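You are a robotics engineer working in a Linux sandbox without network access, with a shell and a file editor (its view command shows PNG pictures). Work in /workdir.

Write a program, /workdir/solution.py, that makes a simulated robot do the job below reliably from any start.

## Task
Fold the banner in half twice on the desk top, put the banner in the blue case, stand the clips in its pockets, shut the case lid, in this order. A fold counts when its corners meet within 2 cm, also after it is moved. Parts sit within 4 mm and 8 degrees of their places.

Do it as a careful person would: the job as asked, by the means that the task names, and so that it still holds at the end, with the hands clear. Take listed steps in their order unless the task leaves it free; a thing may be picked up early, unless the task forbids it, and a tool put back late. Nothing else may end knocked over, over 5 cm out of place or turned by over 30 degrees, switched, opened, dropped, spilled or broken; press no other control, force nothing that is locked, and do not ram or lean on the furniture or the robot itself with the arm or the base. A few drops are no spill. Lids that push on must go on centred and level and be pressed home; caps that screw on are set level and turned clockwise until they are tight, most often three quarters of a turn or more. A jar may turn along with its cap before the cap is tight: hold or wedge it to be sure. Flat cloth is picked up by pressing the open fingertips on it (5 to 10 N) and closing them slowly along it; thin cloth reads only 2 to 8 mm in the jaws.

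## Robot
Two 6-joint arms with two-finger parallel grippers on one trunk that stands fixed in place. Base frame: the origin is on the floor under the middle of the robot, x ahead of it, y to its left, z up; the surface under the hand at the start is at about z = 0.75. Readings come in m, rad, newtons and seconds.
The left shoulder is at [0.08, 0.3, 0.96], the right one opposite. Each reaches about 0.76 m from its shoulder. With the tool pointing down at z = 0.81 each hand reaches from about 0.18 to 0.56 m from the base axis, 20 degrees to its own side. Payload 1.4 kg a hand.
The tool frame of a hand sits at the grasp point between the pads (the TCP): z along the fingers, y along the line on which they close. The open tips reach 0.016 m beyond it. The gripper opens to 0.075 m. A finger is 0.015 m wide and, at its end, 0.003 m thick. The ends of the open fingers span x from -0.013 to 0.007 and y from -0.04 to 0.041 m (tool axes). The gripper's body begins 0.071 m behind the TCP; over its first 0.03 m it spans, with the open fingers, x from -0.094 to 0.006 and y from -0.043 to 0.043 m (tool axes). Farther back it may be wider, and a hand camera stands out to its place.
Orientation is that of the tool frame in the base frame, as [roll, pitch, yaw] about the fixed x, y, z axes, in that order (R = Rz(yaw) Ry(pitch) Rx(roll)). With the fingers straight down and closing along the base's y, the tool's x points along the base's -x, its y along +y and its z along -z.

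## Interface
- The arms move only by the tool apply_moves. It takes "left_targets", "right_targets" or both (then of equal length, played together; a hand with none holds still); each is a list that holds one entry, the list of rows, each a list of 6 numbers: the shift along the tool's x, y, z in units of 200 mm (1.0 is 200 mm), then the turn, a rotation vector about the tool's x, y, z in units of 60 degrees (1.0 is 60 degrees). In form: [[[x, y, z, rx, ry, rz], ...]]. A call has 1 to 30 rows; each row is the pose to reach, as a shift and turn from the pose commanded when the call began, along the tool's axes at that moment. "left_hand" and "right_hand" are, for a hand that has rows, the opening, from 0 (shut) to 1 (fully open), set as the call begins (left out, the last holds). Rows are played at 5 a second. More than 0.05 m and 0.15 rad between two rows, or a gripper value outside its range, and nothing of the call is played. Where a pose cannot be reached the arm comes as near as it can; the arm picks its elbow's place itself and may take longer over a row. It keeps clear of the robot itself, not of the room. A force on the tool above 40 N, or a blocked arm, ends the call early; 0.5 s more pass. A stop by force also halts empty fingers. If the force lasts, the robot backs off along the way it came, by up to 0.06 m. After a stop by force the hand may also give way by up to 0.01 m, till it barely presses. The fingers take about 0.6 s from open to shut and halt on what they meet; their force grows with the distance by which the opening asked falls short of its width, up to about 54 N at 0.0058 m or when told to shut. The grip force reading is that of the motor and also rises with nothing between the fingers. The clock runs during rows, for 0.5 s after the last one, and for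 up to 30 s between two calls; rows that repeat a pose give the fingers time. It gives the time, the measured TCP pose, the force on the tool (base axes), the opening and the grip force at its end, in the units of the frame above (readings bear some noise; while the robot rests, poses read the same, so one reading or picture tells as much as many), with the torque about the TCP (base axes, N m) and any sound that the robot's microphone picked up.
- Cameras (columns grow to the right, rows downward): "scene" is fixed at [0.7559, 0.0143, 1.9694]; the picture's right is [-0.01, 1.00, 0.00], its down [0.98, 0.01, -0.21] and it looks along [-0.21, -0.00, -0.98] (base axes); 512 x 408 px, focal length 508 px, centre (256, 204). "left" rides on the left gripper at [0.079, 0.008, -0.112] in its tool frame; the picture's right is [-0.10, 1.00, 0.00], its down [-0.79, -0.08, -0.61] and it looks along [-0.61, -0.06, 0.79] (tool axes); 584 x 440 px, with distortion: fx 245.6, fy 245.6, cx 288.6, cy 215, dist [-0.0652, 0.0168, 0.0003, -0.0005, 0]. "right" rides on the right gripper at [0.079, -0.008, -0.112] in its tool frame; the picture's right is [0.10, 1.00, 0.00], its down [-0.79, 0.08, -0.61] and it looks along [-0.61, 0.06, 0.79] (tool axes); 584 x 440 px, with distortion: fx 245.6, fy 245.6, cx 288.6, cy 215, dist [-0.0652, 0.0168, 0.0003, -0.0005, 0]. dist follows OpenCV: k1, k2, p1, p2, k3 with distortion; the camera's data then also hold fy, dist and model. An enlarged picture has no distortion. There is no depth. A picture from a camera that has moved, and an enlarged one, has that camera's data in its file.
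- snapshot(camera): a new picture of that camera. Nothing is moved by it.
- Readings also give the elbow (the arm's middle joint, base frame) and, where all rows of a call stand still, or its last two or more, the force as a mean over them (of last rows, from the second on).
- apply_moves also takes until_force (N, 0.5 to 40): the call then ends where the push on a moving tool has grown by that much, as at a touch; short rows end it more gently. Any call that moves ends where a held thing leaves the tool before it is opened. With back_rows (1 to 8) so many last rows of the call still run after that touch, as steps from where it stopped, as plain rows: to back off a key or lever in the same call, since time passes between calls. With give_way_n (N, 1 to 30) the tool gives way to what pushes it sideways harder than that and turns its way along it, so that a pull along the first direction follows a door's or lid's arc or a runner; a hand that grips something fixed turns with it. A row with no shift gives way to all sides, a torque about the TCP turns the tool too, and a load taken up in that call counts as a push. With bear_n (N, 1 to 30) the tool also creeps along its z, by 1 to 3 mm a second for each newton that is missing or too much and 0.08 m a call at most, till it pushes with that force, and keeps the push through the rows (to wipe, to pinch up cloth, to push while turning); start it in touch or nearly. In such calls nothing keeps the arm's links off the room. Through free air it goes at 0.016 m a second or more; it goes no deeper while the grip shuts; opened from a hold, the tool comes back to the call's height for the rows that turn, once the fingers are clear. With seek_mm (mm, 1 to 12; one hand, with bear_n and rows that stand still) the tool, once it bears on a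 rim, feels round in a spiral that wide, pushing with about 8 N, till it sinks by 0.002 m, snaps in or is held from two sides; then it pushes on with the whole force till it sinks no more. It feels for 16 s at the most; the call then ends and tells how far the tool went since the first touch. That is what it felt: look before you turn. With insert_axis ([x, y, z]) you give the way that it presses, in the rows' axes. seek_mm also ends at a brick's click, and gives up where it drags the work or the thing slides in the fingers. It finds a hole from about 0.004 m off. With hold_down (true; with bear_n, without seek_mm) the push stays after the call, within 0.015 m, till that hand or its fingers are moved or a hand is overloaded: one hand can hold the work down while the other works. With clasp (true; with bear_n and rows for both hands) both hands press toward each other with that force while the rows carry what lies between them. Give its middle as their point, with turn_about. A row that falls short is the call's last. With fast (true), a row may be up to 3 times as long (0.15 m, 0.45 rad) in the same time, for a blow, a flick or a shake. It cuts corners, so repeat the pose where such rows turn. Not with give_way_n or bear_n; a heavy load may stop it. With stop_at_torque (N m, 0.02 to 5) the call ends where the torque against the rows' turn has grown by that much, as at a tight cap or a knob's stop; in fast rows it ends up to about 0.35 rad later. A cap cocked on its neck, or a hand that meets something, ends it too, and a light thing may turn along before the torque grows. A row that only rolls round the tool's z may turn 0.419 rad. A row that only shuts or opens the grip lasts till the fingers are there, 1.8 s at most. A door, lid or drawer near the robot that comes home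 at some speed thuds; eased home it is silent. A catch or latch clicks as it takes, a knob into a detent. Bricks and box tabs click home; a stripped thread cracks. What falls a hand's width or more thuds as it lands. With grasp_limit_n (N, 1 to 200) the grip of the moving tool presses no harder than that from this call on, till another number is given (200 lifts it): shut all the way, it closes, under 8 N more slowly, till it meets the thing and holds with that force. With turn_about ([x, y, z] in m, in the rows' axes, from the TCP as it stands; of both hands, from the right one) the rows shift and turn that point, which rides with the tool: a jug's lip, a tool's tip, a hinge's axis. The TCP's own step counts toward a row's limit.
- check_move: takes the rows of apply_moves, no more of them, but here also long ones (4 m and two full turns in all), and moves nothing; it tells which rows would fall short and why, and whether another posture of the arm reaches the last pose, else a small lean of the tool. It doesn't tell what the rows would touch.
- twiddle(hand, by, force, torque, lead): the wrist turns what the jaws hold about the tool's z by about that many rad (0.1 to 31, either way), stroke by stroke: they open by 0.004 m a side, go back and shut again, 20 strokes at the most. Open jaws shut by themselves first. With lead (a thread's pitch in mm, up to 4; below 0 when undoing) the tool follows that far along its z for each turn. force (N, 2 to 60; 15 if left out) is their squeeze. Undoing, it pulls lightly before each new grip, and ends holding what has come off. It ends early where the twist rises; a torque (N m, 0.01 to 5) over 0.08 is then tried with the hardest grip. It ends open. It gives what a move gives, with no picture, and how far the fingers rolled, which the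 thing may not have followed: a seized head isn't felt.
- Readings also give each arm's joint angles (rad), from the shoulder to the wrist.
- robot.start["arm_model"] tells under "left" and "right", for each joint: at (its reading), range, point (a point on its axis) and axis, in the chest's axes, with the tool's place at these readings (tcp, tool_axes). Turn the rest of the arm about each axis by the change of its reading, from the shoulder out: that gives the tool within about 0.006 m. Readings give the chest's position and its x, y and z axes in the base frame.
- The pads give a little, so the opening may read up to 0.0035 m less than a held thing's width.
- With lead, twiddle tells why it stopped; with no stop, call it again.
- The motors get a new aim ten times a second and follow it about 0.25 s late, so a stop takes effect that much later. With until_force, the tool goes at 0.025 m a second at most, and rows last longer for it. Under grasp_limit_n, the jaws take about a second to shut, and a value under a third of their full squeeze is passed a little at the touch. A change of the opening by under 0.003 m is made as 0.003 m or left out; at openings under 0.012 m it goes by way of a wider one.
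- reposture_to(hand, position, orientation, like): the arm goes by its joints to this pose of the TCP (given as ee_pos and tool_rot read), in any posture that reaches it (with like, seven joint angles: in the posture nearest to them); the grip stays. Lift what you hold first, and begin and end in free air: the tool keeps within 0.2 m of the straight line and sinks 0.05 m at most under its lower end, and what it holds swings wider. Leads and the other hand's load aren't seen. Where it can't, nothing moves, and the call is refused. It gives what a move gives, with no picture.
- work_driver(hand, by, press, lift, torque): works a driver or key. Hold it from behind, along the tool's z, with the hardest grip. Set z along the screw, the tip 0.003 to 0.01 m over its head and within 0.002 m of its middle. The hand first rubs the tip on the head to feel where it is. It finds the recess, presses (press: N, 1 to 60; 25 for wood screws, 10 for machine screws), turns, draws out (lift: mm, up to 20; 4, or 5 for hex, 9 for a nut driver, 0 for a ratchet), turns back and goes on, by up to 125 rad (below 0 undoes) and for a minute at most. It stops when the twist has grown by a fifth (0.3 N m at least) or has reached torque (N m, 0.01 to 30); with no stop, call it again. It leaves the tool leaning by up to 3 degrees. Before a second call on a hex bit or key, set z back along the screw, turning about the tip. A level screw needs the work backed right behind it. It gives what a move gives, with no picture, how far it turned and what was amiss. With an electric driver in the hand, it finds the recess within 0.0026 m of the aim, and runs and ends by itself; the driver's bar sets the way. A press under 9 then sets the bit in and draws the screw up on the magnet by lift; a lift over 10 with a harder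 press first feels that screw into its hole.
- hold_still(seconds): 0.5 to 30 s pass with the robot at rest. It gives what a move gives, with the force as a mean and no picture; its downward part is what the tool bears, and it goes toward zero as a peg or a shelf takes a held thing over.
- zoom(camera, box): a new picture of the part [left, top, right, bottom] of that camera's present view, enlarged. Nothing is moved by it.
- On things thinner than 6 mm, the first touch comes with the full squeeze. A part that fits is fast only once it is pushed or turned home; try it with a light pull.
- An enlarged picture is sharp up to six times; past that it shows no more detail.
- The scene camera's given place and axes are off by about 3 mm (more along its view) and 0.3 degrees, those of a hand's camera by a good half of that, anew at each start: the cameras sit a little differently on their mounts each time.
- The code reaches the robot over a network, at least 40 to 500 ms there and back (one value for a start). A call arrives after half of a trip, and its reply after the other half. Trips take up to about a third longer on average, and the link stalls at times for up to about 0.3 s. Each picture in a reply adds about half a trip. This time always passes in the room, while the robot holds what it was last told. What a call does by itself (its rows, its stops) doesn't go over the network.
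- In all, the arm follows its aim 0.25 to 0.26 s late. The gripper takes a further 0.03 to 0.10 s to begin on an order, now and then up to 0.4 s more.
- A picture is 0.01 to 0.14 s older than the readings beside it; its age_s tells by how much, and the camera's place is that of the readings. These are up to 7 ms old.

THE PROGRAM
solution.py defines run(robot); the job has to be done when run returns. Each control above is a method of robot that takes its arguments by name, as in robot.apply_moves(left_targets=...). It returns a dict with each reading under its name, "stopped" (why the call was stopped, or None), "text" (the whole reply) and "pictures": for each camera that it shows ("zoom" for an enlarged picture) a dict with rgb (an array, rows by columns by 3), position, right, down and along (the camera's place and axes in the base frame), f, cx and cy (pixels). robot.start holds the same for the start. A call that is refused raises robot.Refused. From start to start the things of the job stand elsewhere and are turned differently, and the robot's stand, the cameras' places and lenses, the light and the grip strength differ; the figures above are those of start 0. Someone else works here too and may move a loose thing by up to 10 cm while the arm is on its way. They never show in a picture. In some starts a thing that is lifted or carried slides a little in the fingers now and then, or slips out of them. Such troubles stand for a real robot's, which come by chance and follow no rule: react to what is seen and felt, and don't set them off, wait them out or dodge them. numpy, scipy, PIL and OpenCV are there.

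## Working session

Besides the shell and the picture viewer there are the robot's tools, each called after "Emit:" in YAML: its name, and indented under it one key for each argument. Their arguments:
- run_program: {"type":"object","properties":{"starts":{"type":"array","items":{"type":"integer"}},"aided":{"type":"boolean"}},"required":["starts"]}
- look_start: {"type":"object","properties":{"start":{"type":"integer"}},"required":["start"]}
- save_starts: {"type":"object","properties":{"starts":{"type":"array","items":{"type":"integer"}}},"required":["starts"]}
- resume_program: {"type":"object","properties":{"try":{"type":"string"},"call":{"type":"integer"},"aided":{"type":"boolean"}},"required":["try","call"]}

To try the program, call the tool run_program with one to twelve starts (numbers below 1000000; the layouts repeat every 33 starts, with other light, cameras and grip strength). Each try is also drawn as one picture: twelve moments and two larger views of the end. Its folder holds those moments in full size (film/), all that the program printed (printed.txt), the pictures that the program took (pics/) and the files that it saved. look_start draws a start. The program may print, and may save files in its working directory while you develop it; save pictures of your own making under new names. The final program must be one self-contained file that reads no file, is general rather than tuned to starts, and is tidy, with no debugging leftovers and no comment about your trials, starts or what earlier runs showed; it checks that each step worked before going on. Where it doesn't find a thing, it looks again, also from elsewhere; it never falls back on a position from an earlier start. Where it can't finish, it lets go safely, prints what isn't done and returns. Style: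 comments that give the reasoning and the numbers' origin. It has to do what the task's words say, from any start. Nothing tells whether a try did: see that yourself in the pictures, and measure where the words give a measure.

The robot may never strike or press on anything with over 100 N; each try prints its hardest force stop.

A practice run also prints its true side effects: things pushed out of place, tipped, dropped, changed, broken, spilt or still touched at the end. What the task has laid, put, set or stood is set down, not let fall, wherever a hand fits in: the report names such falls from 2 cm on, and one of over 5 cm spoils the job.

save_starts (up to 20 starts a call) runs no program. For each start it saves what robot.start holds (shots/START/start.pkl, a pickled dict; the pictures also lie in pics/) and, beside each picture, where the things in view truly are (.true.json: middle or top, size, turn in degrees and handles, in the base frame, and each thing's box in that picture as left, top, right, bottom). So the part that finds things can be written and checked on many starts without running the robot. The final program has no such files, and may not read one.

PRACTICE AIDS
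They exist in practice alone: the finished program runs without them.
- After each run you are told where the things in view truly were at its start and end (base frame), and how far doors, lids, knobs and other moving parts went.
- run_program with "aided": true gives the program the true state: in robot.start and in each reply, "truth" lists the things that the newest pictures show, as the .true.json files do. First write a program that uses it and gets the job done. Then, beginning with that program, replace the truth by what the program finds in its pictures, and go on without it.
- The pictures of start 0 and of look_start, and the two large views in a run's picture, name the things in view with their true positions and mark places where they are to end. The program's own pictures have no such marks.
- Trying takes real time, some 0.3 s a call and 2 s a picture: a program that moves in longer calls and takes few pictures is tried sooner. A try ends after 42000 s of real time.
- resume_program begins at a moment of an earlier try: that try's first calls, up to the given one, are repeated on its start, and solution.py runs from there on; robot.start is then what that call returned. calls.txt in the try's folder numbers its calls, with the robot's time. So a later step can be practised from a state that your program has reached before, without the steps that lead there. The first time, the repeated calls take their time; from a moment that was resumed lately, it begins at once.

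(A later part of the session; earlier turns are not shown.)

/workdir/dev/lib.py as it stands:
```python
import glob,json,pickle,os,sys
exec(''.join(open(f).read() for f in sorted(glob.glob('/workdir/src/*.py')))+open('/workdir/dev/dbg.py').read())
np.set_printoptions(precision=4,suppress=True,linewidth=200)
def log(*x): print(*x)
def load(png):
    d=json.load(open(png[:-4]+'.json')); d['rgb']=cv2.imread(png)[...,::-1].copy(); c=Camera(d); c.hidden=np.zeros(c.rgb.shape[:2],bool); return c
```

```bash
cd /workdir; cat src/20_pictures.py src/30_bannerview.py src/48_crew.py
```

```text
# ---------------------------------------------------------------------------------------------
# Pictures
# ---------------------------------------------------------------------------------------------


class Camera:
    """A picture together with the place that it was taken from."""

    def __init__(self, picture):
        self.rgb = np.asarray(picture["rgb"])
        self.position = np.array(picture["position"], float)
        self.axes = np.array([picture["right"], picture["down"], picture["along"]], float).T
        self.focal = np.array([picture["f"], picture.get("fy", picture["f"])], float)
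        # The given centre counts from the picture's corner, the pixel indices from a pixel's middle.
        self.centre = np.array([picture["cx"], picture["cy"]], float) - 0.5
        self.lens = np.array(picture.get("dist", np.zeros(5)), float)

    def moved(self, change, pivot):
        """This camera shifted by change[:3] and turned about the pivot by change[3:]."""
        camera, spin = copy(self), turn(change[3:])
        camera.position, camera.axes = pivot + spin @ (self.position - pivot) + change[:3], spin @ self.axes
        return camera

    def pixels(self, points):
        local = (np.asarray(points) - self.position) @ self.axes
        depth = np.maximum(local[..., 2], 1e-3)
        x, y = np.clip(local[..., 0] / depth, -3, 3), np.clip(local[..., 1] / depth, -3, 3)
        k1, k2, p1, p2, k3 = self.lens
        r2 = x * x + y * y
        radial = 1 + r2 * (k1 + r2 * (k2 + r2 * k3))
        bent = np.stack([x * radial + 2 * p1 * x * y + p2 * (r2 + 2 * x * x),
                         y * radial + p1 * (r2 + 2 * y * y) + 2 * p2 * x * y], -1)
        return bent * self.focal + self.centre

    def rays(self, pixels):
        flat = ((np.asarray(pixels, float) - self.centre) / self.focal).reshape(-1, 1, 2)
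        straight = cv2.undistortPoints(flat, np.eye(3), self.lens).reshape(-1, 2)
        return np.column_stack([straight, np.ones(len(straight))]) @ self.axes.T

    def on_plane(self, pixels, height):
        rays = self.rays(pixels)
        reach = (DESK_Z + height - self.position[2]) / np.minimum(rays[:, 2], -1e-3)
        return (self.position + rays * reach[:, None])[:, :2]

    def sample(self, image, points, outside=0):
        """The values of an image of this camera where the points (an array of rows and columns) show."""
        where = self.pixels(points).astype(np.float32)
        return cv2.remap(image, where[..., 0], where[..., 1], cv2.INTER_LINEAR, borderValue=(outside,) * 4)


def tints(rgb):
    """Logarithmic red-to-green and blue-to-green ratios, which shadows leave alone, and the brightness."""
    logs = np.log(cv2.GaussianBlur(rgb.astype(np.float32), (0, 0), 0.6) + 6)
    return logs[..., 0] - logs[..., 1], logs[..., 2] - logs[..., 1], logs.mean(-1)


def purpleness(rgb):
    """About 0.55 on the banner's ground, 0.15 on its print and near 0 on desk, robot, case and clips."""
    red, blue, _ = tints(rgb)
    return np.where(blue > -0.05, 0.55 * blue + 0.83 * red, np.minimum(0.55 * blue + 0.83 * red, 0)).astype(np.float32)


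def blueness(rgb):
    """1 on the case, about a half on the banner and 0 on the desk, grey things and clips."""
    red, blue, _ = tints(rgb)
    return np.clip((blue - red - 0.1) / 0.7, 0, 1)


def orangeness(rgb):
    """1 on the clips and 0 on the desk, whose red tints were measured as over 0.4 and under 0.19; 0 on the banner."""
    red, blue, _ = tints(rgb)
    return np.clip((red - 0.14) / 0.3, 0, 1) * np.clip((0.05 - blue) / 0.25, 0, 1)


def disc(radius):
    return cv2.getStructuringElement(cv2.MORPH_ELLIPSE, (2 * radius + 1, 2 * radius + 1))


def covered(rgb):
    """The pixels of banner and clips, and those next to them."""
    return cv2.dilate(((purpleness(rgb) > 0.3) | (orangeness(rgb) > 0.5)).astype(np.uint8), disc(3)) > 0


def fill_hull(mask, pixels):
    cv2.fillConvexPoly(mask, cv2.convexHull(np.clip(pixels, -4000, 4000).round().astype(np.int32)), 1)


def box_corners(low, high):
    return np.array(list(product(*zip(low, high))))


class Chart:
    """A level rectangle over the desk as a grid of cells: rows run along x, columns along y."""

    def __init__(self, low, high, height=0.0, cell=0.001):
        self.low, self.cell = np.array(low, float), cell
        x, y = (np.arange(low[k], high[k], cell) for k in (0, 1))
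        self.points = np.stack([*np.meshgrid(x, y, indexing="ij"), np.full((len(x), len(y)), DESK_Z + height)], -1)

    def read(self, image, places):
        """An image's values at places on the desk."""
        cells = (np.asarray(places) - self.low) / self.cell
        return ndimage.map_coordinates(image, np.moveaxis(cells, -1, 0), order=1)

    def outline(self, mask):
        """The longest outline in a mask, counterclockwise on the desk."""
        contours, _ = cv2.findContours(mask.astype(np.uint8), cv2.RETR_EXTERNAL, cv2.CHAIN_APPROX_NONE)
        line = self.low + max(contours, key=len)[:, 0, ::-1] * self.cell
        return line if cv2.contourArea(line.astype(np.float32), True) > 0 else line[::-1]
# ---------------------------------------------------------------------------------------------
# Seeing the banner
# ---------------------------------------------------------------------------------------------

LONG, SHORT = 0.42, 0.297  # the banner's sides, measured where it lay flat


class Tip:
    """A pointed place of the banner's outline, with the two edges that leave it."""

    def __init__(self, place, edges, index=0):
        self.place, self.edges, self.index = place, edges, index
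        self.inward = unit(edges[0] + edges[1])
        self.angle = float(np.arccos(np.clip(edges[0] @ edges[1], -1, 1)))
        self.lack = 0.0  # by how much the cloth falls short of it

    @classmethod
    def square(cls, place, inward):
        return cls(place, [heading(bearing(inward) + side * np.pi / 4) for side in (-1, 1)])

    @classmethod
    def side(cls, place, inward):
        """A place on a straight edge."""
        tip = cls(place, [-across(inward), across(inward)])
        tip.inward = inward
        return tip


class BannerView:
    """The banner's outline on the desk and the tips of that outline, from one picture."""

    def __init__(self, camera, low, high, height=0.002):
        self.camera = camera
        self.chart = chart = Chart(low, high, height)
        self.tint = camera.sample(np.where(camera.hidden, 0, purpleness(camera.rgb)), chart.points)
        self.hidden = cv2.dilate(camera.sample(camera.hidden.astype(np.uint8), chart.points, 1), disc(4))
        self.hidden[[0, 1, -2, -1]] = self.hidden[:, [0, 1, -2, -1]] = 1
        ground = cv2.morphologyEx((self.tint > 0.3).astype(np.uint8), cv2.MORPH_OPEN, disc(1))
        # The print is too pale to tell from the floor by itself, but it is never far from the ground colour.
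        mask = ground | (cv2.morphologyEx(ground, cv2.MORPH_CLOSE, disc(11)) & (self.tint > 0.06))
        labels, count = ndimage.label(ndimage.binary_fill_holes(cv2.morphologyEx(mask, cv2.MORPH_CLOSE, disc(2))))
        sizes = np.bincount(labels.ravel(), minlength=2)[1:]
        self.mask = labels == 1 + sizes.argmax()
        self.area = sizes.max() * chart.cell**2
        self.found = self.area > 4e-4
        self.tips, self.line = [], np.zeros((0, 2))
        if self.found:
            self.middle = chart.points[self.mask][:, :2].mean(0)
            self.line = self._even(chart.outline(self.mask))
            self.seen = chart.read(self.hidden, self.line) == 0
            self.tips = self._find_tips()

    @staticmethod
    def _even(line):
        """The outline smoothed and with one point for each millimetre."""
        line = ndimage.gaussian_filter1d(line, 1.5, axis=0, mode="wrap")
        line = np.vstack([line, line[:1]])
        run = np.append(0, np.cumsum(np.linalg.norm(np.diff(line, axis=0), axis=1)))
        steps = np.arange(0, run[-1], 0.001)
        return np.column_stack([np.interp(steps, run, line[:, k]) for k in (0, 1)])

    def _find_tips(self):
        line = self.line
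        ahead, behind = np.roll(line, -18, 0) - line, np.roll(line, 18, 0) - line
        opening = (np.arctan2(behind[:, 1], behind[:, 0]) - np.arctan2(ahead[:, 1], ahead[:, 0])) % (2 * np.pi)
        sharpest = (opening == ndimage.minimum_filter1d(opening, 31, mode="wrap")) & (opening < np.radians(140))
        return [self._tip_at(index) for index in np.flatnonzero(sharpest & self.seen)]

    def _tip_at(self, index):
        sides = [self.line[(index + sign * np.arange(5, 26)) % len(self.line)] for sign in (1, -1)]
        edges = [unit(side[10:].mean(0) - side[:10].mean(0)) for side in sides]
        tip = Tip(self.line[index], edges, index)
        if tip.angle > np.radians(150):
            tip.inward = across(unit(edges[0] - edges[1]))
        return tip

    def tip_toward(self, direction):
        """The place of the outline that sticks out farthest in a direction."""
        index = int(np.argmax(self.line @ direction))
        return min([tip for tip in self.tips if norm(tip.place - self.line[index]) < 0.012] or [self._tip_at(index)],
                   key=lambda tip: tip.angle)

    def straight(self, index, steps):
        """A point of the line that fits the outline these steps on from an index, and its direction."""
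        part = self.line[(index + steps) % len(self.line)]
        way = np.linalg.svd(part - part.mean(0), full_matrices=False)[2][0]
        return part.mean(0), way * np.sign(way @ (part[-1] - part[0]))

    def corner_toward(self, direction):
        """The corner farthest in a direction, placed where its two edges would meet even if it is turned in."""
        corner = self.tip_toward(direction)
        for _ in range(2):
            (first, onward), (second, back) = (self.straight(corner.index, sign * np.arange(28, 86)) for sign in (1, -1))
            if abs(onward @ back) < 0.9:
                place = first + onward * np.linalg.solve(np.column_stack([onward, -back]), second - first)[0]
                gaps = np.linalg.norm(self.line - place, axis=1)
                corner = Tip(place, [onward, back], int(gaps.argmin()))
                corner.lack = max(0.0, -cv2.pointPolygonTest(self.line.astype(np.float32), tuple(map(float, place)), True))
        return corner

    def along_edge(self, corner, sign, distance):
        """The place on the outline that far from a corner, counterclockwise if the sign is 1."""
        order = (corner.index + sign * np.arange(len(self.line))) % len(self.line)
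        index = order[np.argmax(np.linalg.norm(self.line[order] - corner.place, axis=1) >= distance)]
        return Tip.side(self.line[index], across(self.straight(index, np.arange(-22, 41) * sign)[1] * sign))

    def printed(self, lane, aheads, lefts):
        """The share of the banner that shows print in this part of a lane."""
        local = lane.local(self.chart.points[..., :2] - lane.origin)
        part = (cv2.erode(self.mask.astype(np.uint8), disc(4)) > 0) & (self.hidden == 0)
        for axis, (low, high) in enumerate((aheads, lefts)):
            part &= (low < local[..., axis]) & (local[..., axis] < high)
        return (self.tint[part] < 0.3).sum() / (part.sum() + 100)


class Lane:
    """A strip of the desk along which the banner is drawn out; its trailing edge comes to rest at the origin."""

    def __init__(self, origin, slant, cost=0.0):
        self.origin, self.slant, self.cost = np.array(origin), slant, cost
        self.ahead, self.left = heading(slant), across(heading(slant))

    @classmethod
    def behind(cls, tips):
        """The lane that starts at an end of the banner, given as its left and right tip."""
        return cls((tips[0].place + tips[1].place) / 2, bearing(tips[0].place - tips[1].place) - np.pi / 2)

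    def point(self, ahead, left=0.0):
        return self.origin + ahead * self.ahead + left * self.left

    def local(self, way):
        return np.stack([way @ self.ahead, way @ self.left], -1)

    def sides(self, ahead, width):
        """The places that far ahead on the left and the right edge of a cloth in the lane."""
        return [Tip.side(self.point(ahead, side * width / 2), -side * self.left) for side in (1, -1)]

    def ends(self, depth, left=0.0):
        """The places on the far and the near edge of a cloth in the lane."""
        return [Tip.side(self.point(depth, left), -self.ahead), Tip.side(self.point(0, left), self.ahead)]


class Sheet(Lane):
    """The banner as a lane of about the given slant that starts between its two near corners."""

    def __init__(self, view, slant):
        way = Lane([0, 0], slant)
        self.view, self.near = view, [view.corner_toward(0.8 * side * way.left - way.ahead) for side in (1, -1)]
        lane = Lane.behind(self.near)
        super().__init__(lane.origin, lane.slant)
        self.width = norm(self.near[0].place - self.near[1].place)
        local = self.local(view.line - self.origin)
        self.extent = np.ptp(local, axis=0)
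        # The depth in each of five strips, which a layer that sticks out adds to.
        strips = [local[abs(local[:, 1] - share * self.width) < 0.06 * self.width, 0] for share in (0.4, 0.2, 0, -0.2, -0.4)]
        self.depths = np.array([np.ptp(strip) if len(strip) else 0.0 for strip in strips])
        self.depth = float(np.median(self.depths))
        log('sheet', mm(self.origin), round(self.slant, 2), 'w', mm(self.width), 'd', mm(self.depths), 'ext', mm(self.extent), 'corners', [(mm(c.lack), round(np.degrees(c.angle))) for c in self.near], 'A', round(view.area, 3))

    def on_sides(self, distance):
        """The places on the left and the right edge that far from the near corners."""
        return [self.view.along_edge(corner, sign, distance) for corner, sign in zip(self.near, (-1, 1))]
# ---------------------------------------------------------------------------------------------
# Getting about
# ---------------------------------------------------------------------------------------------

TRAVEL_HEIGHT = 0.14  # of the TCP, clear of the case's walls, the clips and the crumpled banner


def raised(pose, by):
    return pose[0] + UP * by, pose[1]


class Crew:
    """Arms and eyes together: what every step of the job builds on."""

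    def __init__(self, arms, eyes):
        self.arms, self.eyes = arms, eyes

    @property
    def case(self):
        return self.eyes.case

    @property
    def edge(self):
        """The desk's near edge, which the case stands a little way behind."""
        return self.eyes.first_case.place[0] - 0.175

    def route(self, hand, goal, height, pace):
        """Rows to a goal: up, round and down, drawn back toward the robot as far as the open lid requires."""
        start = self.arms.aim[hand]

        def aloft(pose, back):
            point = np.append(pose[0][:2], max(pose[0][2], DESK_Z + height))
            if back == 0:
                return within_reach(hand, (point, pose[1]), ELBOW_BENT)
            out = point[:2] - ARM_ROOT[hand]
            point[:2] -= unit(out) * np.clip(norm(out) - 0.28, 0, back)
            return upright(hand, point, yaw_of(pose[1]))

        def leg(a, b, speed, between=blend):
            count = int(np.ceil(stride(a, b) / (ROW_TIME * min(speed, pace)) - 0.01))
            return [within_reach(hand, between(a, b, step / count)) for step in range(1, count + 1)]

        best, most = None, -np.inf
        enough = min(0.035, *(self.case.clearance(hand, pose, walls=False) - 0.003 for pose in (start, goal)))
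        for back in (0, 0.06, 0.12, 0.2, 0.3):
            corners = [start, aloft(start, 0), aloft(start, back), aloft(goal, back), aloft(goal, 0), goal]
            # The arm trails its rows and so cuts corners, which matters most on the way up and down.
            rows = leg(*corners[0:2], 0.22) + leg(*corners[1:3], 0.3)
            rows += leg(*corners[2:4], 0.42, lambda a, b, share: swung(hand, a, b, share))
            rows += leg(*corners[3:5], 0.3) + leg(*corners[4:6], 0.18) + [within_reach(hand, goal)]
            room = min(self.case.clearance(hand, pose, walls=False) for pose in rows)
            if room > most:
                best, most = rows, room
            if room >= enough:
                break
        if most < 0.015: log('TIGHT ROUTE', hand, round(most, 3), round(enough, 3))
        return best

    def travel(self, goals, gaps=None, height=TRAVEL_HEIGHT, wait=0, pace=0.5):
        rows = {hand: self.route(hand, goal, height, pace) for hand, goal in goals.items()}
        return self.arms.play(self.in_turn(rows) if len(rows) == 2 else rows, gaps, wait)

    def in_turn(self, rows):
        """Both hands' rows, with one hand setting off later if the arms would otherwise meet on the way."""
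        def room(rows):
            count = max(map(len, rows.values()))
            return min(between_arms({hand: poses[min(k, len(poses) - 1)] for hand, poses in rows.items()}) for k in range(count))

        orders = [{**rows, hand: [self.arms.aim[hand]] * delay + rows[hand]} for delay in (0, 3, 6, 12, 24) for hand in HANDS]
        return max(orders, key=lambda order: round(min(room(order), ARM_ROOM + 0.01), 2))

    def park(self, hands=HANDS):
        """Draw the hands back; should that be stopped, they go one by one."""
        for group in [hands] + [[hand] for hand in 2 * tuple(hands)]:
            away = {hand: PARKED[hand] for hand in group if stride(self.arms.aim[hand], PARKED[hand]) > 0.01}
            if away:
                self.travel(away)
        for hand in hands:
            if stride(self.arms.aim[hand], PARKED[hand]) > 0.01:
                raise Trouble(f"the {hand} arm is blocked")
            self.arms.regain(hand)

    def other_views(self):
        """Pictures of the desk from the hands, for what the scene camera doesn't show. They start and end parked."""
        for hand, ys in (("left", (0.55, 0.25)), ("right", (-0.4, -0.1))):
            for y in ys:
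                self.arms.go(hand, looking_pose(hand, at([0.25, y], 0.28), at([0.48, y], 0)), speed=0.3, wait=1)
                camera = self.eyes.from_hand(hand)
                self.arms.go(hand, PARKED[hand], speed=0.3)
                yield camera

    def locate_case(self):
        """Find the case: where it was, else anywhere, else with the hands' cameras."""
        eyes = self.eyes
        if self.case and eyes.check_case(self.case):
            return
        if not (eyes.find_case(eyes.scene()) or any(map(eyes.find_case, self.other_views()))):
            raise Trouble("the open case is not to be seen")
```

```bash
cd /workdir; cat src/40_eyes.py src/27_models.py; cat dev/e23.py dev/e25.tpl
```

```text
# ---------------------------------------------------------------------------------------------
# Looking
# ---------------------------------------------------------------------------------------------

# Drawn back and aside, the hands hide least of the desk from the scene camera.
PARKED = {hand: (np.array([0.16, 0.5 * SIDE[hand], 1.0]), tool(0.9 * SIDE[hand])) for hand in HANDS}


class Eyes:
    """Takes pictures with the cameras' true places, and keeps track of the case."""

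    def __init__(self, robot, arms):
        self.robot, self.arms = robot, arms
        self.overview = Camera(robot.start["pictures"]["scene"])
        self.scene_error = np.zeros(6)
        self.mount_error = {hand: np.zeros(6) for hand in HANDS}
        self.case = self.first_case = None

    def scene(self, points=None):
        """A picture of the scene camera, enlarged to just hold the given points."""
        if points is None:
            camera = Camera(self.robot.snapshot(camera="scene")["pictures"]["scene"])
        else:
            pixels, size = self.overview.pixels(points), np.array(self.overview.rgb.shape[1::-1])
            low = np.clip(np.floor(pixels.min(0)) - 3, 0, size - 20)
            high = np.clip(np.ceil(pixels.max(0)) + 4, low + 20, size)
            camera = Camera(self.robot.zoom(camera="scene", box=[int(v) for v in (*low, *high)])["pictures"]["zoom"])
        camera = camera.moved(self.scene_error, self.overview.position)
        camera.hidden = self._behind_arms(camera, HANDS)
        return camera

    def from_hand(self, hand):
        arms = self.arms
        camera = Camera(self.robot.snapshot(camera=hand)["pictures"][hand])
        (read_at, read_axes), (point, axes) = arms.reading(hand), arms.pose(hand)
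        camera = camera.moved(np.append(point - read_at, turn_between(read_axes, axes)), read_at)
        camera = camera.moved((self.mount_error[hand].reshape(2, 3) @ axes.T).ravel(), point)
        # The outline of fingers and gripper, traced in a picture and taken back into the tool's axes.
        mask = np.zeros(camera.rgb.shape[:2], np.uint8)
        finger = np.array([[0.007, 0, 0.017], [0.007, 0.004, 0.017], [-0.005, 0.016, -0.015], [-0.028, 0.06, -0.038],
                           [-0.045, 0.05, -0.055], [-0.045, 0, -0.04]]) + [0, arms.gap(hand) / 2, 0]
        body = np.array([[x, y, z] for x, z in ((-0.03, -0.038), (-0.06, -0.13)) for y in (-0.075, 0.075)])
        for part in (finger, finger * [1, -1, 1], body):
            fill_hull(mask, camera.pixels(point + part @ axes.T))
        camera.hidden = cv2.dilate(mask, disc(3)) > 0
        return camera

    def _behind_arms(self, camera, hands):
        """The pixels that the arms may hide, from generous boxes round their links."""
        mask = np.zeros(camera.rgb.shape[:2], np.uint8)
        cube = box_corners([-1] * 3, [1] * 3)
        for hand in hands:
            point, axes = self.arms.pose(hand)
            links = [np.append(ARM_ROOT[hand], SHOULDER_Z), np.array(self.arms.state[hand + "_elbow"]),
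                     point - axes @ (WRIST_TO_TCP + [0, 0, WRIST_LINK]), point - axes @ (WRIST_TO_TCP - [0, 0, 0.05])]
            for start, end, girth in zip(links, links[1:], (0.04, 0.04, 0.05)):
                fill_hull(mask, camera.pixels(np.vstack([start + girth * cube, end + girth * cube])))
            half = self.arms.gap(hand) / 2
            fingers = np.vstack([box_corners([-0.013, -half - 0.004, 0], [0.007, half + 0.004, TIP]),
                                 box_corners([-0.085, -0.06, -0.11], [0.006, 0.06, -0.06])])
            for part in (fingers, box_corners([0, -0.03, -0.16], [0.105, 0.03, -0.09])):
                fill_hull(mask, camera.pixels(point + part @ axes.T))
        return mask > 0

    def find_case(self, camera):
        """Look for the open case all over the desk, and fit it in an enlarged picture. Returns whether it was found."""
        colour = blueness(camera.rgb)
        chart = Chart([0.1, -0.9], [0.8, 0.5], FRAME_TOP, 0.005)
        seen = camera.sample(np.where(camera.hidden, 0, colour - 0.5).astype(np.float32), chart.points)
        # From above it is a blue square with a grey frame round four pockets, and bare desk before and beside it.
        offsets = np.stack(np.meshgrid(*[np.arange(-0.22, 0.221, 0.005)] * 2, indexing="ij"), -1)
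        yaws, scores = np.radians(np.arange(-36, 37, 6)), []
        for yaw in yaws:
            x, y = np.moveaxis(offsets @ yawed(yaw)[:2, :2], -1, 0)
            out = np.maximum(abs(x), abs(y)) - CASE_HALF
            pocket = (abs(x - POCKET_X) < POCKET_HALF[0]) & (np.abs(y[..., None] - POCKET_YS).min(-1) < POCKET_HALF[1])
            pattern = np.select([(out > 0.02) & (out < 0.05) & (x < 0), out > 0, pocket, x < DIVIDER_X[0]], [-1, 0, 2, -2], 1)
            scores.append(cv2.filter2D(seen, -1, pattern.astype(np.float32), borderType=cv2.BORDER_CONSTANT))
        score, yaw = np.max(scores, 0), yaws[np.argmax(scores, 0)]
        peaks = np.argwhere(score == ndimage.maximum_filter(score, 9))
        peaks = sorted(map(tuple, peaks), key=lambda peak: -score[peak])[:6]
        # Other blue things look much the same at this coarse scale; the edges tell them apart.
        fits = [self._fit_case(camera, Case(*chart.points[peak][:2], yaw[peak]), (8, 5, 3)) for peak in peaks]
        if not self.check_case(max(fits, key=lambda fit: fit[1])[0]):
            return False
        self.first_case = self.first_case or self.case
        return True

    def check_case(self, *guesses):
        """Fit the case, which is light and may have been pushed, in an enlarged picture. Returns whether it fits."""
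        camera = self.scene(guesses[0].point(box_corners([-0.18, -0.17, 0], [0.2, 0.17, 0.1])))
        camera.hidden |= covered(camera.rgb)
        case, match = max((self._fit_case(camera, guess, (12, 6, 3)) for guess in guesses), key=lambda fit: fit[1])
        log('case', mm(case.place), np.degrees([case.yaw, case.lid]).round(1), round(match, 2))
        if match > 0.5:
            self.case = case
        return match > 0.5

    @staticmethod
    def _fit_case(camera, guess, reaches):
        numbers, _, match = fit_edges(lambda v: (Case(*v).solid(), camera), [*guess.place, guess.yaw, guess.lid],
                                      [0.03, 0.03, 0.2, 0.05], blueness(camera.rgb), reaches, camera.hidden)
        return Case(*numbers), match

    def register(self, camera, pivot, spread, reaches):
        """How a camera has to be shifted and turned to see the case where it stands."""
        solid = self.case.solid()
        return fit_edges(lambda change: (solid, camera.moved(change, pivot)), np.zeros(6), spread,
                         blueness(camera.rgb), reaches, camera.hidden)

    def case_from(self, hand, camera):
        """The case's origin and axes as they are to a hand, from its picture; None if the case isn't made out."""
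        point, camera = self.arms.pose(hand)[0], copy(camera)
        camera.hidden = camera.hidden | covered(camera.rgb)
        change, _, match = self.register(camera, point, [0.006] * 3 + [0.02] * 3, (14, 8, 4, 3))
        log('  case from hand', mm(change[:3]), np.degrees(change[3:]).round(1), round(match, 2))
        # The hand truly is elsewhere by that change, so to the hand the case seems off the other way.
        back = turn(-change[3:])
        origin = point + back @ (at(self.case.place, 0) - point - change[:3])
        return (origin, back @ yawed(self.case.yaw)) if match > 0.45 else None

    def desk(self, low, high):
        """An enlarged picture of a part of the desk."""
        return self.without_lid(self.scene(box_corners(at(low, 0), at(high, 0.03))))

    def without_lid(self, camera):
        """The picture with the lid masked, whose purple label and orange tab are like banner and clips."""
        mask = camera.hidden.astype(np.uint8)
        for length, half in ((LID_LENGTH, CASE_HALF), (TAB_END + 0.015, TAB_HALF + 0.015)):
            spots = product(np.linspace(0, length, 7), np.linspace(-half, half, 7), (-0.005, 0.005))
            points = np.array([self.case.on_lid(*spot) for spot in spots])
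            in_view = (points - camera.position) @ camera.axes[:, 2] > 0.35 * np.linalg.norm(points - camera.position, axis=1)
            if in_view.any():
                fill_hull(mask, camera.pixels(points[in_view]))
        camera.hidden = mask > 0
        return camera

    def banner(self, camera=None):
        """The banner as it lies on the desk to the left of the case."""
        low, high = self.first_case.place + [-0.21, 0.1], self.first_case.place + [0.36, 0.84]
        return BannerView(camera or self.desk(low, high), low, high)

    def banner_near(self, hand, place, height, reach=0.13):
        """The banner round a place, as that hand's camera shows it."""
        view = BannerView(self.without_lid(self.from_hand(hand)), place - reach, place + reach, height)
        dbg_near(view, hand)
        return view

    def clips(self, camera=None):
        """The clips on the desk to the left of the case."""
        low, high = self.first_case.place + [-0.2, 0.14], self.first_case.place + [0.42, 0.95]
        camera = camera or self.desk(low, high)
        clips = [fit_clip(camera, place, mask) for place, mask in orange_patches(camera) if ((low < place) & (place < high)).all()]
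        log('clips', [(mm(c.place), round(np.degrees(c.yaw)), round(c.match, 2)) for c in clips])
        return [clip for clip in clips if clip.match > 0.25]

    def clips_at_case(self):
        """The pockets in which a clip is seated, and the other clips in the case and before it."""
        case = self.case
        camera = self.desk(*np.sort(case.point([[-0.18, -0.16, 0], [0.1, 0.16, 0]])[:, :2], 0))
        filled, astray = [], []
        for place, mask in orange_patches(camera):
            y = case.local(at(place, 0))[1]
            pocket = min(POCKET_YS, key=lambda pocket: abs(pocket - y))
            if norm(place - case.point([POCKET_X, pocket, 0])[:2]) < 0.02 and seated_in(camera, at(case.place, 0), yawed(case.yaw), pocket):
                filled.append(pocket)
            elif abs(y) < 0.14:
                astray.append(fit_clip(camera, place, mask, CASE_FLOOR))
        log('clips at case', filled, [(mm(self.case.local(at(c.place, 0))[:2] - [POCKET_X, 0]), round(np.degrees(c.yaw)), round(c.match, 2)) for c in astray])
        return filled, astray
# ---------------------------------------------------------------------------------------------
# The case and the clips
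# ---------------------------------------------------------------------------------------------

# The case's own frame lies on the desk under its middle, with x toward the hinge.
# The sizes were measured by fitting these boxes to pictures from many sides.
CASE_HALF, CASE_INSIDE, CASE_RIM, CASE_FLOOR = 0.1277, 0.125, 0.044, 0.004
FRAME_TOP, DIVIDER_X = 0.015, (-0.0675, -0.0625)
BAY_X = (DIVIDER_X[1] + CASE_INSIDE) / 2  # the middle of the banner's part of the case
POCKET_X, POCKET_YS, POCKET_HALF = -0.0962, (-0.09, -0.03, 0.03, 0.09), (0.0137, 0.0212)
HINGE = np.array([0.131, 0.0, 0.046])
LID_OPEN, LID_LENGTH = np.radians(105), 0.258
TAB_END, TAB_HALF = 0.28, 0.03
CLIP_HALF, CLIP_HEIGHT, CLIP_WALL = (0.02, 0.0125), 0.03, 0.004


def case_body():
    """Floor, divider, walls, rounded corners and the grey frame. The pockets' edges show at the frame's top."""
    outer, inner, end, foot = CASE_HALF, CASE_INSIDE, 0.122, 0.004
    boxes = [([-inner, -inner, 0.003], [inner, inner, CASE_FLOOR], 1),
             ([DIVIDER_X[0], -inner, foot], [DIVIDER_X[1], inner, FRAME_TOP + 0.002], 1)]
    for near, far in ((-outer, -inner), (inner, outer)):
        boxes += [([near, -end, foot], [far, end, CASE_RIM], 1), ([-end, near, foot], [end, far, CASE_RIM], 1)]
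    for x, y in product((-0.124, 0.124), repeat=2):
        boxes.append(([x - 0.0022, y - 0.0022, foot], [x + 0.0022, y + 0.0022, CASE_RIM], 1))
    front, back = POCKET_X - POCKET_HALF[0], POCKET_X + POCKET_HALF[0]
    for near, far in ((-inner, front), (back, DIVIDER_X[0])):
        boxes.append(([near, -inner, CASE_FLOOR], [far, inner, FRAME_TOP], 0))
    cuts = [-inner] + [y + side * POCKET_HALF[1] for y in POCKET_YS for side in (-1, 1)] + [inner]
    boxes += [([front, cuts[k], CASE_FLOOR], [back, cuts[k + 1], FRAME_TOP], k % 2) for k in range(len(cuts) - 1)]
    return Solid.of(boxes, 0.007)


CASE_BODY = case_body()
# The lid as it lies when shut, seen from the hinge.
CASE_LID = Solid.of([([-LID_LENGTH, -0.1272, -0.002], [-0.001, 0.1272, 0.002], 1)], 0.007)


class Case:
    """Where the case stands and how far its lid is open."""

    def __init__(self, x, y, yaw, lid=LID_OPEN):
        self.place, self.yaw, self.lid = np.array([x, y]), yaw, lid

    def point(self, local):
        return at(self.place, 0) + np.asarray(local) @ yawed(self.yaw).T

    def local(self, points):
        return (np.asarray(points) - at(self.place, 0)) @ yawed(self.yaw)

    def solid(self):
        return (CASE_BODY + CASE_LID.placed(HINGE, turn([0, self.lid, 0]))).placed(at(self.place, 0), yawed(self.yaw))

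    def on_lid(self, radius, y=0.0, above=0.0):
        """The point of the lid this far from the hinge."""
        return self.point(HINGE + turn([0, self.lid, 0]) @ [-radius, y, above])

    def clearance(self, hand, pose, walls=True):
        """How far the arm stays from the lid, and from the case's body."""
        middles, radii = arm_spheres(hand, pose)
        local = self.local(middles)
        from_hinge = (local - HINGE) @ turn([0, self.lid, 0])
        beyond = [np.abs(from_hinge + [TAB_END / 2, 0, 0]) - [TAB_END / 2, CASE_HALF, 0.004]]
        if walls:
            beyond.append(np.abs(local) - [CASE_HALF, CASE_HALF, CASE_RIM])
        return float((np.linalg.norm(np.maximum(beyond, 0), axis=-1) - radii).min())


# A clip is a channel that is open upward and at its ends; its frame lies under its middle, x along it.
CLIP = Solid.of([([-CLIP_HALF[0], near, 0], [CLIP_HALF[0], far, top], 1) for near, far, top in (
    (-CLIP_HALF[1], CLIP_WALL - CLIP_HALF[1], CLIP_HEIGHT), (CLIP_HALF[1] - CLIP_WALL, CLIP_HALF[1], CLIP_HEIGHT),
    (CLIP_WALL - CLIP_HALF[1], CLIP_HALF[1] - CLIP_WALL, CLIP_WALL))], 0.003)
def main(robot):
    CAP[0]=720
    n=which(robot); a,e=begin(robot)
    clips,cloth=ClipHands(a,e),Stower(a,e)
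    S=[0,1,2,4,5,6,7,11,13,16,22,24]; k=S.index(n) if n in S else n
    cloth.beats=(0,3)[k%2]; cloth.enough=3
    log('variant',cloth.beats)
    packet=None
    for attempt in range(4):
        flat=cloth.spread(12,clips.clear_lane)
        if not flat: break
        checkpoint('flat',a,e)
        strip=cloth.fold_once(flat)
        packet=strip and cloth.fold_again(strip)
        if packet and (cloth.worst<0.025 or a.state['time']>400 or k%3==0): break
    if packet: log('STOW RESULT',cloth.stow(packet))
    cloth.let_go(); checkpoint('stowed',a,e)
    clips.stand_clips(); checkpoint('clips',a,e)
    LidHand(a,e).shut_lid(); log('ALL DONE')
def main(robot):
    global CREASE_IN,KEEL_IN,KEEL_HIGH,KEEL_RISE,KEEL_DRAG
    CAP[0]=720
    a,e=begin(robot)
    if CK:
        a.adrift|=set(HANDS)
        for h in HANDS: a.regain(h)
    clips,cloth=ClipHands(a,e),Stower(a,e)
    cloth.enough=3; cloth.keel_depth=0.02; cloth.hover=1
    VARIANT
    flat=cloth.measure() if CK else cloth.spread(12,clips.clear_lane)
    strip=cloth.fold_once(flat)
    packet=strip and cloth.fold_again(strip)
    if packet: log('STOW RESULT',cloth.stow(packet))
    cloth.let_go()
```

```bash
cd /workdir; cat dev/dbg.py; cat dev/k3.py
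```

```text
import time as _time, pickle as _pickle
_T0=_time.time()
_A=[None]
def log(*x):
    t=_A[0].state['time'] if _A[0] else 0
    with open('log.txt','a') as f: print(f"[{t}|{_time.time()-_T0:.0f}]",*x,file=f)
def thing(r,name): return [t for t in r.get('truth',[]) if t['name']==name]
def show(a,tag,hands=HANDS):
    _A[0]=a
    for h in hands:
        p,R=a.pose(h)
        log(tag,h[0],p.round(3),'err',np.round((p-a.aim[h][0])*1000).astype(int),np.round(np.degrees(turn_between(a.aim[h][1],R))).astype(int),'F',a.state[h+'_force'],'gap',a.gap(h),(a.state['stopped'] or '')[:90])
def mm(v): return str(np.round(np.asarray(v)*1000).astype(int).tolist()).replace(' ','')
def corners(r):
    t=thing(r,'banner')
    return np.array(t[0]['own_corners']) if t else None
def ban(r,tag=''):
    t=thing(r,'banner')
    if t:
        C=np.array(t[0]['own_corners'])
        log('  ban',tag,mm(C-[0,0,.75]),t[0].get('lies_open'),mm(t[0]['top_z']-.75),mm([norm(C[i]-C[(i+1)%4]) for i in range(4)])); return C
def hung(s,tag,hand='left'):
    s.eyes.robot.snapshot(camera='scene'); C=corners(s.eyes.robot.last)
    if C is not None and tag in('single','taut'): log('  ',tag,[mm(np.linalg.norm(C-fingertips(s.arms.pose(h)),axis=1)/10) for h in ([hand] if tag=='single' else HANDS)])
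    elif C is not None: log('  ',tag,mm((C-s.arms.pose(hand)[0])/10),mm([norm(C[i]-C[(i+1)%4]) for i in range(4)]))
def proj0(c,p):
    d=np.array(p)-c['position']; z=d@c['along']
    return np.array([c['cx']+c['f']*(d@c['right'])/z,c['cy']+c['f']*(d@c['down'])/z])
def zoom_at(robot,c,p,half):
    u=proj0(c,p); r=half*c['f']/((np.array(p)-c['position'])@c['along'])
    box=[max(0,int(u[0]-r)),max(0,int(u[1]-r)),min(512,int(u[0]+r)),min(408,int(u[1]+r))]
    return robot.zoom(camera='scene',box=box)
def lean(hand,p,yaw=None,tmin=0.0,room=0.2):
    o=outward(hand,p)
    for t in np.arange(tmin,1.5,0.05):
        R=tool(o if yaw is None else yaw,t,o)
        if joint_room(hand,np.array(p),R)>room: return np.array(p),R
    log('unreachable',hand,p); return np.array(p),tool(o if yaw is None else yaw,0.6,o)
import re as _re
CAP=[400]
class TimeUp(BaseException): pass
class Spy:
    "keeps the truth of the last picture"
    def __init__(s,r): s.r=r; s.start=r.start; s.last=r.start; s.Refused=r.Refused; s.n=0; s.t=0; s.ex=''
    def __getattr__(s,k):
        f=getattr(s.r,k)
        def g(*a,**kw):
            out=f(*a,**kw); s.n+=1
            s.t=out.get('time',getattr(s,'t',0))
            if out.get('pictures'): s.last=out
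            if out.get('stopped'): log('STOP',out['stopped'].split(';')[0].replace('stopped in ','').replace('the force on the tool passed its limit at','FORCE')[:70],*([] if 'left the tool' in out['stopped'] else [(out[h+'_ee_pos'],out[h+'_force'],np.round(out[h+'_joint angles'],2).tolist(),len(kw.get(h+'_targets',[[]])[0]),np.round(kw.get(h+'_targets',[[[0]]])[0][-1],2).tolist()) for h in HANDS if h+' hand' in out['stopped']]))
            if k not in('snapshot','zoom'):
                ex=[l for l in out.get('text','').splitlines() if l.strip() and not _re.match(r'(time|left_|right_|chest|stopped)',l) and 'stopped in row' not in l and 'joints allow' not in l and 'stops so far' not in l]
                if ex and ' '.join(ex)!=getattr(s,'ex',''): s.ex=' '.join(ex); log('TEXT',s.n,s.ex[:330])
            if s.t>CAP[0]: raise TimeUp()
            return out
        return g
def run(robot):
    import traceback
    try: main(Spy(robot))
    except TimeUp: log('TIME UP')
    except Exception: log(traceback.format_exc()[-900:])
_N=[0]
def save_view(v,label=''):
    im=np.ascontiguousarray(v.camera.sample(v.camera.rgb,v.chart.points)[...,::-1])
    px=lambda p:tuple(int(round(x)) for x in ((p-v.chart.low)/v.chart.cell)[::-1])
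    if v.found:
        for p in v.line[::3]: cv2.circle(im,px(p),0,(0,255,0),-1)
        for t in v.tips:
            col=(0,255,255)
            for e in t.edges: cv2.line(im,px(t.place),px(t.place+e*0.02),col,1)
            cv2.putText(im,f'{np.degrees(t.angle):.0f}',px(t.place-0.016*t.inward),0,0.6,col,2)
    cv2.putText(im,label+f' A={v.area:.3f}',(3,im.shape[0]-8),0,0.7,(255,255,255),2)
    _N[0]+=1; cv2.imwrite(f'view{_N[0]:02d}.jpg',im)
CK={}
def checkpoint(tag,a,e,extra=None):
    A={k:v for k,v in vars(a).items() if k!='robot'}; A['state']={k:v for k,v in a.state.items() if k not in('pictures','truth')}
    E={k:v for k,v in vars(e).items() if k not in('robot','arms','overview','case','first_case')}
    ov=dict(vars(e.overview)); ov['rgb']=e.overview.rgb.shape
    _pickle.dump(dict(n=a.robot.n,A=A,E=E,ov=ov,case=vars(e.case),first=vars(e.first_case),extra=extra,t=a.robot.t),open(f'ck_{tag}.pkl','wb'))
    log('checkpoint',tag,a.robot.n)
def restore(robot):
    import base64
    cks=[_pickle.loads(base64.b64decode(v)) for v in CK.values()]
    c=min(cks,key=lambda c:abs(c['t']-robot.start['time'])); log('restored',c['n'],c['t'],robot.start['time'])
    def mk(cls,d): o=cls.__new__(cls); vars(o).update(d); return o
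    a=mk(Arms,c['A']); a.robot=robot; e=mk(Eyes,c['E']); e.robot,e.arms=robot,a
    e.overview=mk(Camera,c['ov']); e.overview.rgb=np.zeros(c['ov']['rgb'],np.uint8); e.case=mk(Case,c['case']); e.first_case=mk(Case,c['first'])
    robot.n=c['n']; _A[0]=a; robot.extra=c['extra']
    return a,e
def begin(robot):
    if CK and robot.start.get('time',1)>0: return restore(robot)
    a=Arms(robot); _A[0]=a; e=Eyes(robot,a)
    a.follow({k:[(a.aim[k][0]+[0,0,0.04],a.aim[k][1]),PARKED[k]] for k in HANDS},speed=0.4)
    Crew(a,e).locate_case(); calibrate(e); checkpoint('cal',a,e)
    return a,e
def start_no():
    import os,re
    return os.getcwd()
def which(robot):
    "layout number from the truth"
    b=thing(robot.start,'banner')[0]['own_corners'][0]
    return min(LAYOUTS,key=lambda k:norm(np.array(LAYOUTS[k])-b))
def tclips(robot): log('  true',[(t['centre'],t['yaw'],t['tilt']) for t in robot.last.get('truth',[]) if 'clip' in t['name'] or t['name']=='blue case'])
LAYOUTS={0: [0.41, 0.13, 0.774], 1: [0.371, 0.095, 0.752], 2: [0.264, 0.204, 0.766], 3: [0.355, 0.111, 0.76], 4: [0.384, 0.037, 0.776], 5: [0.43, -0.028, 0.779], 6: [0.461, 0.215, 0.751], 7: [0.455, 0.172, 0.764], 8: [0.339, 0.218, 0.768], 9: [0.455, 0.103, 0.768], 10: [0.451, 0.269, 0.766], 11: [0.374, 0.198, 0.764], 12: [0.416, 0.285, 0.763], 13: [0.463, 0.358, 0.768], 14: [0.434, 0.213, 0.751], 15: [0.409, 0.361, 0.765], 16: [0.43, -0.039, 0.76], 17: [0.359, 0.042, 0.765], 18: [0.434, 0.183, 0.754], 19: [0.412, 0.157, 0.77], 20: [0.351, 0.272, 0.754], 21: [0.394, 0.184, 0.766], 22: [0.449, 0.252, 0.764], 23: [0.359, 0.181, 0.765], 24: [0.354, 0.311, 0.776], 25: [0.341, 0.253, 0.765], 26: [0.44, 0.336, 0.768], 27: [0.438, 0.376, 0.759], 28: [0.355, 0.179, 0.762], 29: [0.404, -0.034, 0.76], 30: [0.4, 0.203, 0.773],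 31: [0.424, 0.162, 0.751], 32: [0.388, 0.235, 0.758]}
def dbg_view(v,s): save_view(v); ban(s.eyes.robot.last)
def dbg_hung(s,*a): hung(s,*a)
_V={}
def dbg_near(v,hand): _V[hand]=v
def dbg_corner(ex,c,hand):
    v=_V[hand]
    log('  corner',hand[0],'exp',mm(ex.place),'got',c and (mm(c.place-ex.place),mm(c.missing)))
    im=np.ascontiguousarray(v.camera.sample(v.camera.rgb,v.chart.points)[...,::-1])
    px=lambda p:tuple(int(round(x)) for x in ((p-v.chart.low)/v.chart.cell)[::-1])
    if v.found:
        for p in v.line[v.seen][::3]: cv2.circle(im,px(p),0,(0,255,0),-1)
    cv2.circle(im,px(ex.place),2,(255,255,0),-1)
    if c: cv2.circle(im,px(c.place),2,(0,0,255),-1)
    _N[0]+=1; cv2.imwrite(f'corner{_N[0]:02d}.jpg',im)
def dbg_pinch(s,ps,tag):
    a=s.arms
    for p in ps:
        q,R=a.pose(p.hand); t=fingertips((q,R))-fingertips(p.pose(0))
        p.note=(getattr(p,'note','') if tag!='press' else '')+f" {tag} {1000*t[:2]@p.closing:.0f},{1000*t[:2]@across(p.closing):.0f},{1000*t[2]:.0f}"
        if tag=='up': log('pinch',p.hand[0],mm(p.tip.place),f'ang {np.degrees(p.tip.angle):.0f} yaw {np.degrees(p.yaw):.0f} tilt {p.tilt:.1f} askew {np.degrees(np.arccos(min(1,p.closing@p.tip.inward))):.0f}',p.note,'gap',a.gap(p.hand))
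        if tag=='up': s.eyes.robot.snapshot(camera=p.hand)
def inlane(C,lane): return mm([[*lane.local(c[:2]-lane.origin),c[2]-.75] for c in C])
def dbg_release(s,tag,lane,places):
    a=s.arms
    if tag in('down','open','pinched'):
        for h in HANDS:
            if stride(a.aim[h],PARKED[h])>.01: s.eyes.robot.snapshot(camera=h)
    C=corners(s.eyes.robot.last)
    if tag=='down': log('  tips',[(inlane([fingertips(a.pose(h))],lane),places and mm(lane.local(fingertips(a.pose(h))[:2]-places[h])),round(np.degrees(yaw_of(a.pose(h)[1])-lane.slant)),round(float(np.arccos(-a.pose(h)[1][2,2])),2)) for h in HANDS])
    if C is not None: log('  ',tag,inlane(C,lane))
def truth_now(s):
    s.eyes.robot.snapshot(camera='scene'); return corners(s.eyes.robot.last)
def dbg_halves(s,tag,lane):
    C=truth_now(s)
    if C is None: return
    m=(fingertips(s.arms.pose('left'))+fingertips(s.arms.pose('right')))/2
    log('  ',tag,mm([[*lane.local((c-m)[:2]),(c-m)[2]] for c in C]),'span',mm(s.span()))
def dbg_single(s,hand,lane):
    C=truth_now(s); s.eyes.robot.snapshot(camera=hand)
    if C is None: return
    m=fingertips(s.arms.pose(hand)); log('   hung1',mm([[*lane.local((c-m)[:2]),(c-m)[2]] for c in C]),'gap',s.arms.gap(hand))
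def dbg_fold(s,n,lane):
    C=corners(s.eyes.robot.last)
    if C is None: return True
    if n==1:
        i=np.argsort(C[:,:2]@lane.left); e=[]
        for k in (i[2:],i[:2]):
            k=k[np.argsort(C[k,2])]; e.append(C[k[1]]-C[k[0]])
        worst=max(map(norm,e)); log('FOLD1 true',mm(worst),'top-bottom l,r',[mm([*lane.local(x[:2]),x[2]]) for x in e],inlane(C,lane))
    else:
        worst=max(norm(p-q) for p in C for q in C); log('FOLD%d true'%n,mm(worst),inlane(C,lane))
    checkpoint(f'fold{n}',s.arms,s.eyes,(lane.origin,lane.slant))
    s.worst=worst
    if n<3:
        save_view(lane.view,f"{s.arms.state['time']:.0f} F{n} {1000*worst:.0f}")
        for k in ([0,1] if n==1 else [int(lane.near[1].place[0]<lane.near[0].place[0])]): shot2(s.eyes,lane.near[k],f'{s.arms.state["time"]:.0f} F{n} {1000*worst:.0f}')
    return worst<(.06 if n==1 else .09)
def dbg_pocket(s,pocket):
    T=s.eyes.robot.last.get('truth',[]); c=[t for t in T if t['name']=='blue case']
    cl=[t for t in T if 'clip' in t['name']]
    if cl:
        q=s.arms.pose('right')[0]; t=min(cl,key=lambda t:norm(np.array(t['centre'])-q))
        o=np.array(c[0]['centre'][:2]) if c else s.case.place
        log('    true',mm(np.array(t['centre'])-[o[0]+POCKET_X,o[1]+pocket,.769]),t['yaw'],t['tilt'],c and (c[0]['centre'][:2],c[0]['yaw']),'F',s.arms.state['right_force'])
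def dbg_steps(s,pocket,steps):
    if not getattr(s,'stepwise',False): yield steps; return
    for part in (steps[:2],steps[2:3],steps[3:4],steps[4:]):
        yield part
        if part[-1] is not steps[-1]: s.eyes.robot.snapshot(camera='right'); dbg_pocket(s,pocket)
def dbg_lid(s,tag,shift):
    s.eyes.robot.snapshot(camera='right'); a=s.arms
    log('lid',tag,'shift',mm(shift),'err',mm(a.pose('right')[0]-a.aim['right'][0]),'gap',a.gap('right'),a.state['right_force'],[(t['name'],t.get('now'),t.get('centre')) for t in s.eyes.robot.last.get('truth',[]) if t['name'] in('case lid','blue case')])
def dbg_seated(s,pocket):
    cam=s.eyes.from_hand('right'); case=s.eyes.case_from('right',cam); dbg_pocket(s,pocket)
    if case: seated_in(cam,*case,pocket)
_K=[0]
def shot(e,hand,p,r,tag):
    "zoomed picture round p with the true corners drawn in"
    robot=e.robot
    if hand=='scene':
        cam=e.scene(box_corners(np.array(p)-[r,r,0],np.array(p)+[r,r,0.01]))
    else:
        a=e.arms; c0=e.from_hand(hand); u=np.clip(c0.pixels(np.array(p)),r,[584-r,440-r])
        cam=Camera(robot.zoom(camera=hand,box=[int(u[0]-r),int(u[1]-r),int(u[0]+r),int(u[1]+r)])['pictures']['zoom'])
        (ra,rx),(pt,ax)=a.reading(hand),a.pose(hand)
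        cam=cam.moved(np.append(pt-ra,turn_between(rx,ax)),ra); cam=cam.moved((e.mount_error[hand].reshape(2,3)@ax.T).ravel(),pt)
    im=np.clip(cam.rgb[...,::-1]*1.4,0,255).astype(np.uint8).copy(); C=ban(robot.last,tag)
    for c in ([] if C is None else C):
        u,v=(tuple(int(x) for x in np.clip(cam.pixels(q),-999,1999)) for q in (c,at(c,0))); cv2.circle(im,u,3,(0,0,255),-1); cv2.line(im,u,v,(0,255,0),1)
    cv2.putText(im,tag,(3,22),0,.7,(0,255,255),2); _K[0]+=1; cv2.imwrite(f'shot{_K[0]:02d}.jpg',im); return C
def shot2(e,t,tag):
    global log
    keep,log=log,lambda *x:None
    try: shot(e,'scene',at(t.place+0.025*t.inward,0),0.06,tag)
    finally: log=keep
def dbg_view(v,s): save_view(v,f"{s.arms.state['time']:.0f}")
def dbg_sheet(s,sheet):
    C=corners(s.eyes.robot.last)
    if C is None or sheet.view.area<.06: return
    i=np.argsort(C[:,:2]@sheet.ahead); out=[]
    for k in (i[:2],i[2:]):
        for j in k[np.argsort(-C[k,:2]@sheet.left)]: out.append(f'{j}:'+mm([*sheet.local(C[j,:2]-sheet.origin),C[j,2]-.75]))
    log('  TRUE',' '.join(out))
def dbg_enough(s,sheet,turns): return turns>=getattr(s,'enough',9) and s.is_open(sheet)
def dbg_keel(s,tag,strip):
    o=strip.point(0.1); cam=s.eyes.scene(box_corners(at(o,0)-[.17,.25,0],at(o,0)+[.17,.25,.01])); C=corners(s.eyes.robot.last)
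    _K[0]+=1; im=np.clip(cam.rgb[...,::-1]*1.3,0,255).astype(np.uint8).copy(); cv2.putText(im,tag,(3,22),0,.7,(0,255,255),2); cv2.imwrite(f'shot{_K[0]:02d}.jpg',im)
    if C is not None: log('  keel',tag,inlane(C,strip),[s.arms.gap(h) for h in HANDS])
def dbg_hover(s,hand):
    s.eyes.robot.snapshot(camera=hand)
exec(open('dev/lib.py').read())
def tipp(xy,h,axes): return at(xy,h)-TIP*axes[:,2],axes
def best(x,y,slant,inset=.016,hs=(0,.035)):
    lane=Lane([x,y],slant); out=[]
    for tl in (-.3,-.15,0,.15,.3):
        Ls=[tipp(lane.point(.139),h,tool(slant,tl)) for h in (0,.025,-.02)]
        if min(joint_room('left',*L) for L in Ls)<.08: continue
        for ll,tr,ln in product((0,.15,.3,.45,.6,.75),(0,.15,.3,.45,.6,.75),(0,.15,.3,.45)):
            c=2*ll+1.5*ln+abs(tl)+.2*tr
            if out and c>=min(out)[0]: continue
            L=tipp(lane.point(.139),.01,yawed(slant)@leaning_aside('left',tool(0,tl),ll))
            ax=yawed(slant)@leaning_aside('right',tool(0,tr),ln)
            Rs=[tipp(lane.point(inset),h+.006+.007*abs(ax[2,0])+.03*abs(ax[2,1]),ax) for h in hs]; R=Rs[0]
            if joint_room('left',*L)<.08 or joint_room('right',*R)<.08 or off_trunk('right',R)<.018 or off_desk('right',R)<.008: continue
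            room=min(between_arms({'left':L,'right':R}) for R in Rs)
            if room>.025: out.append((c,tl,ll,tr,ln))
    return min(out)[1:] if out else None
for hs in ((0,.03),(0,.04,.08)):
 print(hs)
 for slant in (0,.25):
  for x in (.29,.315,.34,.365):
    print(slant,x,' '.join(f"{y:.2f}:"+(lambda b:'-' if b is None else '%g,%g/%g,%g'%b)(best(x,y,slant,hs=hs)).replace('0.','.').ljust(16) for y in (-.05,0,.05,.1,.15,.2,.25,.3)))
```

```bash
cd /workdir; ls runs/031_start0 | head -50; ls runs/031_start0/pics | tail -8; ls runs/031_start0/film; cat runs/031_start0/printed.txt | head; ls runs | tail -30
```

```text
calls.txt
ck_cal.pkl
ck_clips.pkl
ck_flat.pkl
ck_fold1.pkl
ck_fold2.pkl
ck_fold3.pkl
ck_stowed.pkl
film
film.png
log.txt
pics
printed.txt
shot01.jpg
shot02.jpg
shot03.jpg
solution.py
view01.jpg
view02.jpg
view03.jpg
view04.jpg
view05.jpg
view06.jpg
view07.jpg
view08.jpg
view09.jpg
view10.jpg
view11.jpg
view12.jpg
437_right.json
437_right.png
440_right.json
440_right.png
447_zoom.json
447_zoom.png
453_zoom.json
453_zoom.png
00_0s.png
01_33s.png
02_70s.png
03_117s.png
04_158s.png
05_205s.png
06_272s.png
07_331s.png
08_407s.png
09_503s.png
10_592s.png
11_675s.png
030_start11
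030_start13
030_start16
030_start2
030_start22
030_start24
030_start4
030_start5
030_start6
030_start7
031_start0
031_start1
031_start11
031_start13
031_start16
031_start2
031_start22
031_start24
031_start4
031_start5
031_start6
031_start7
032_start7
033_start7
034_start7
035_start7
036_start7
037_start7
038_start7
039_start7
```

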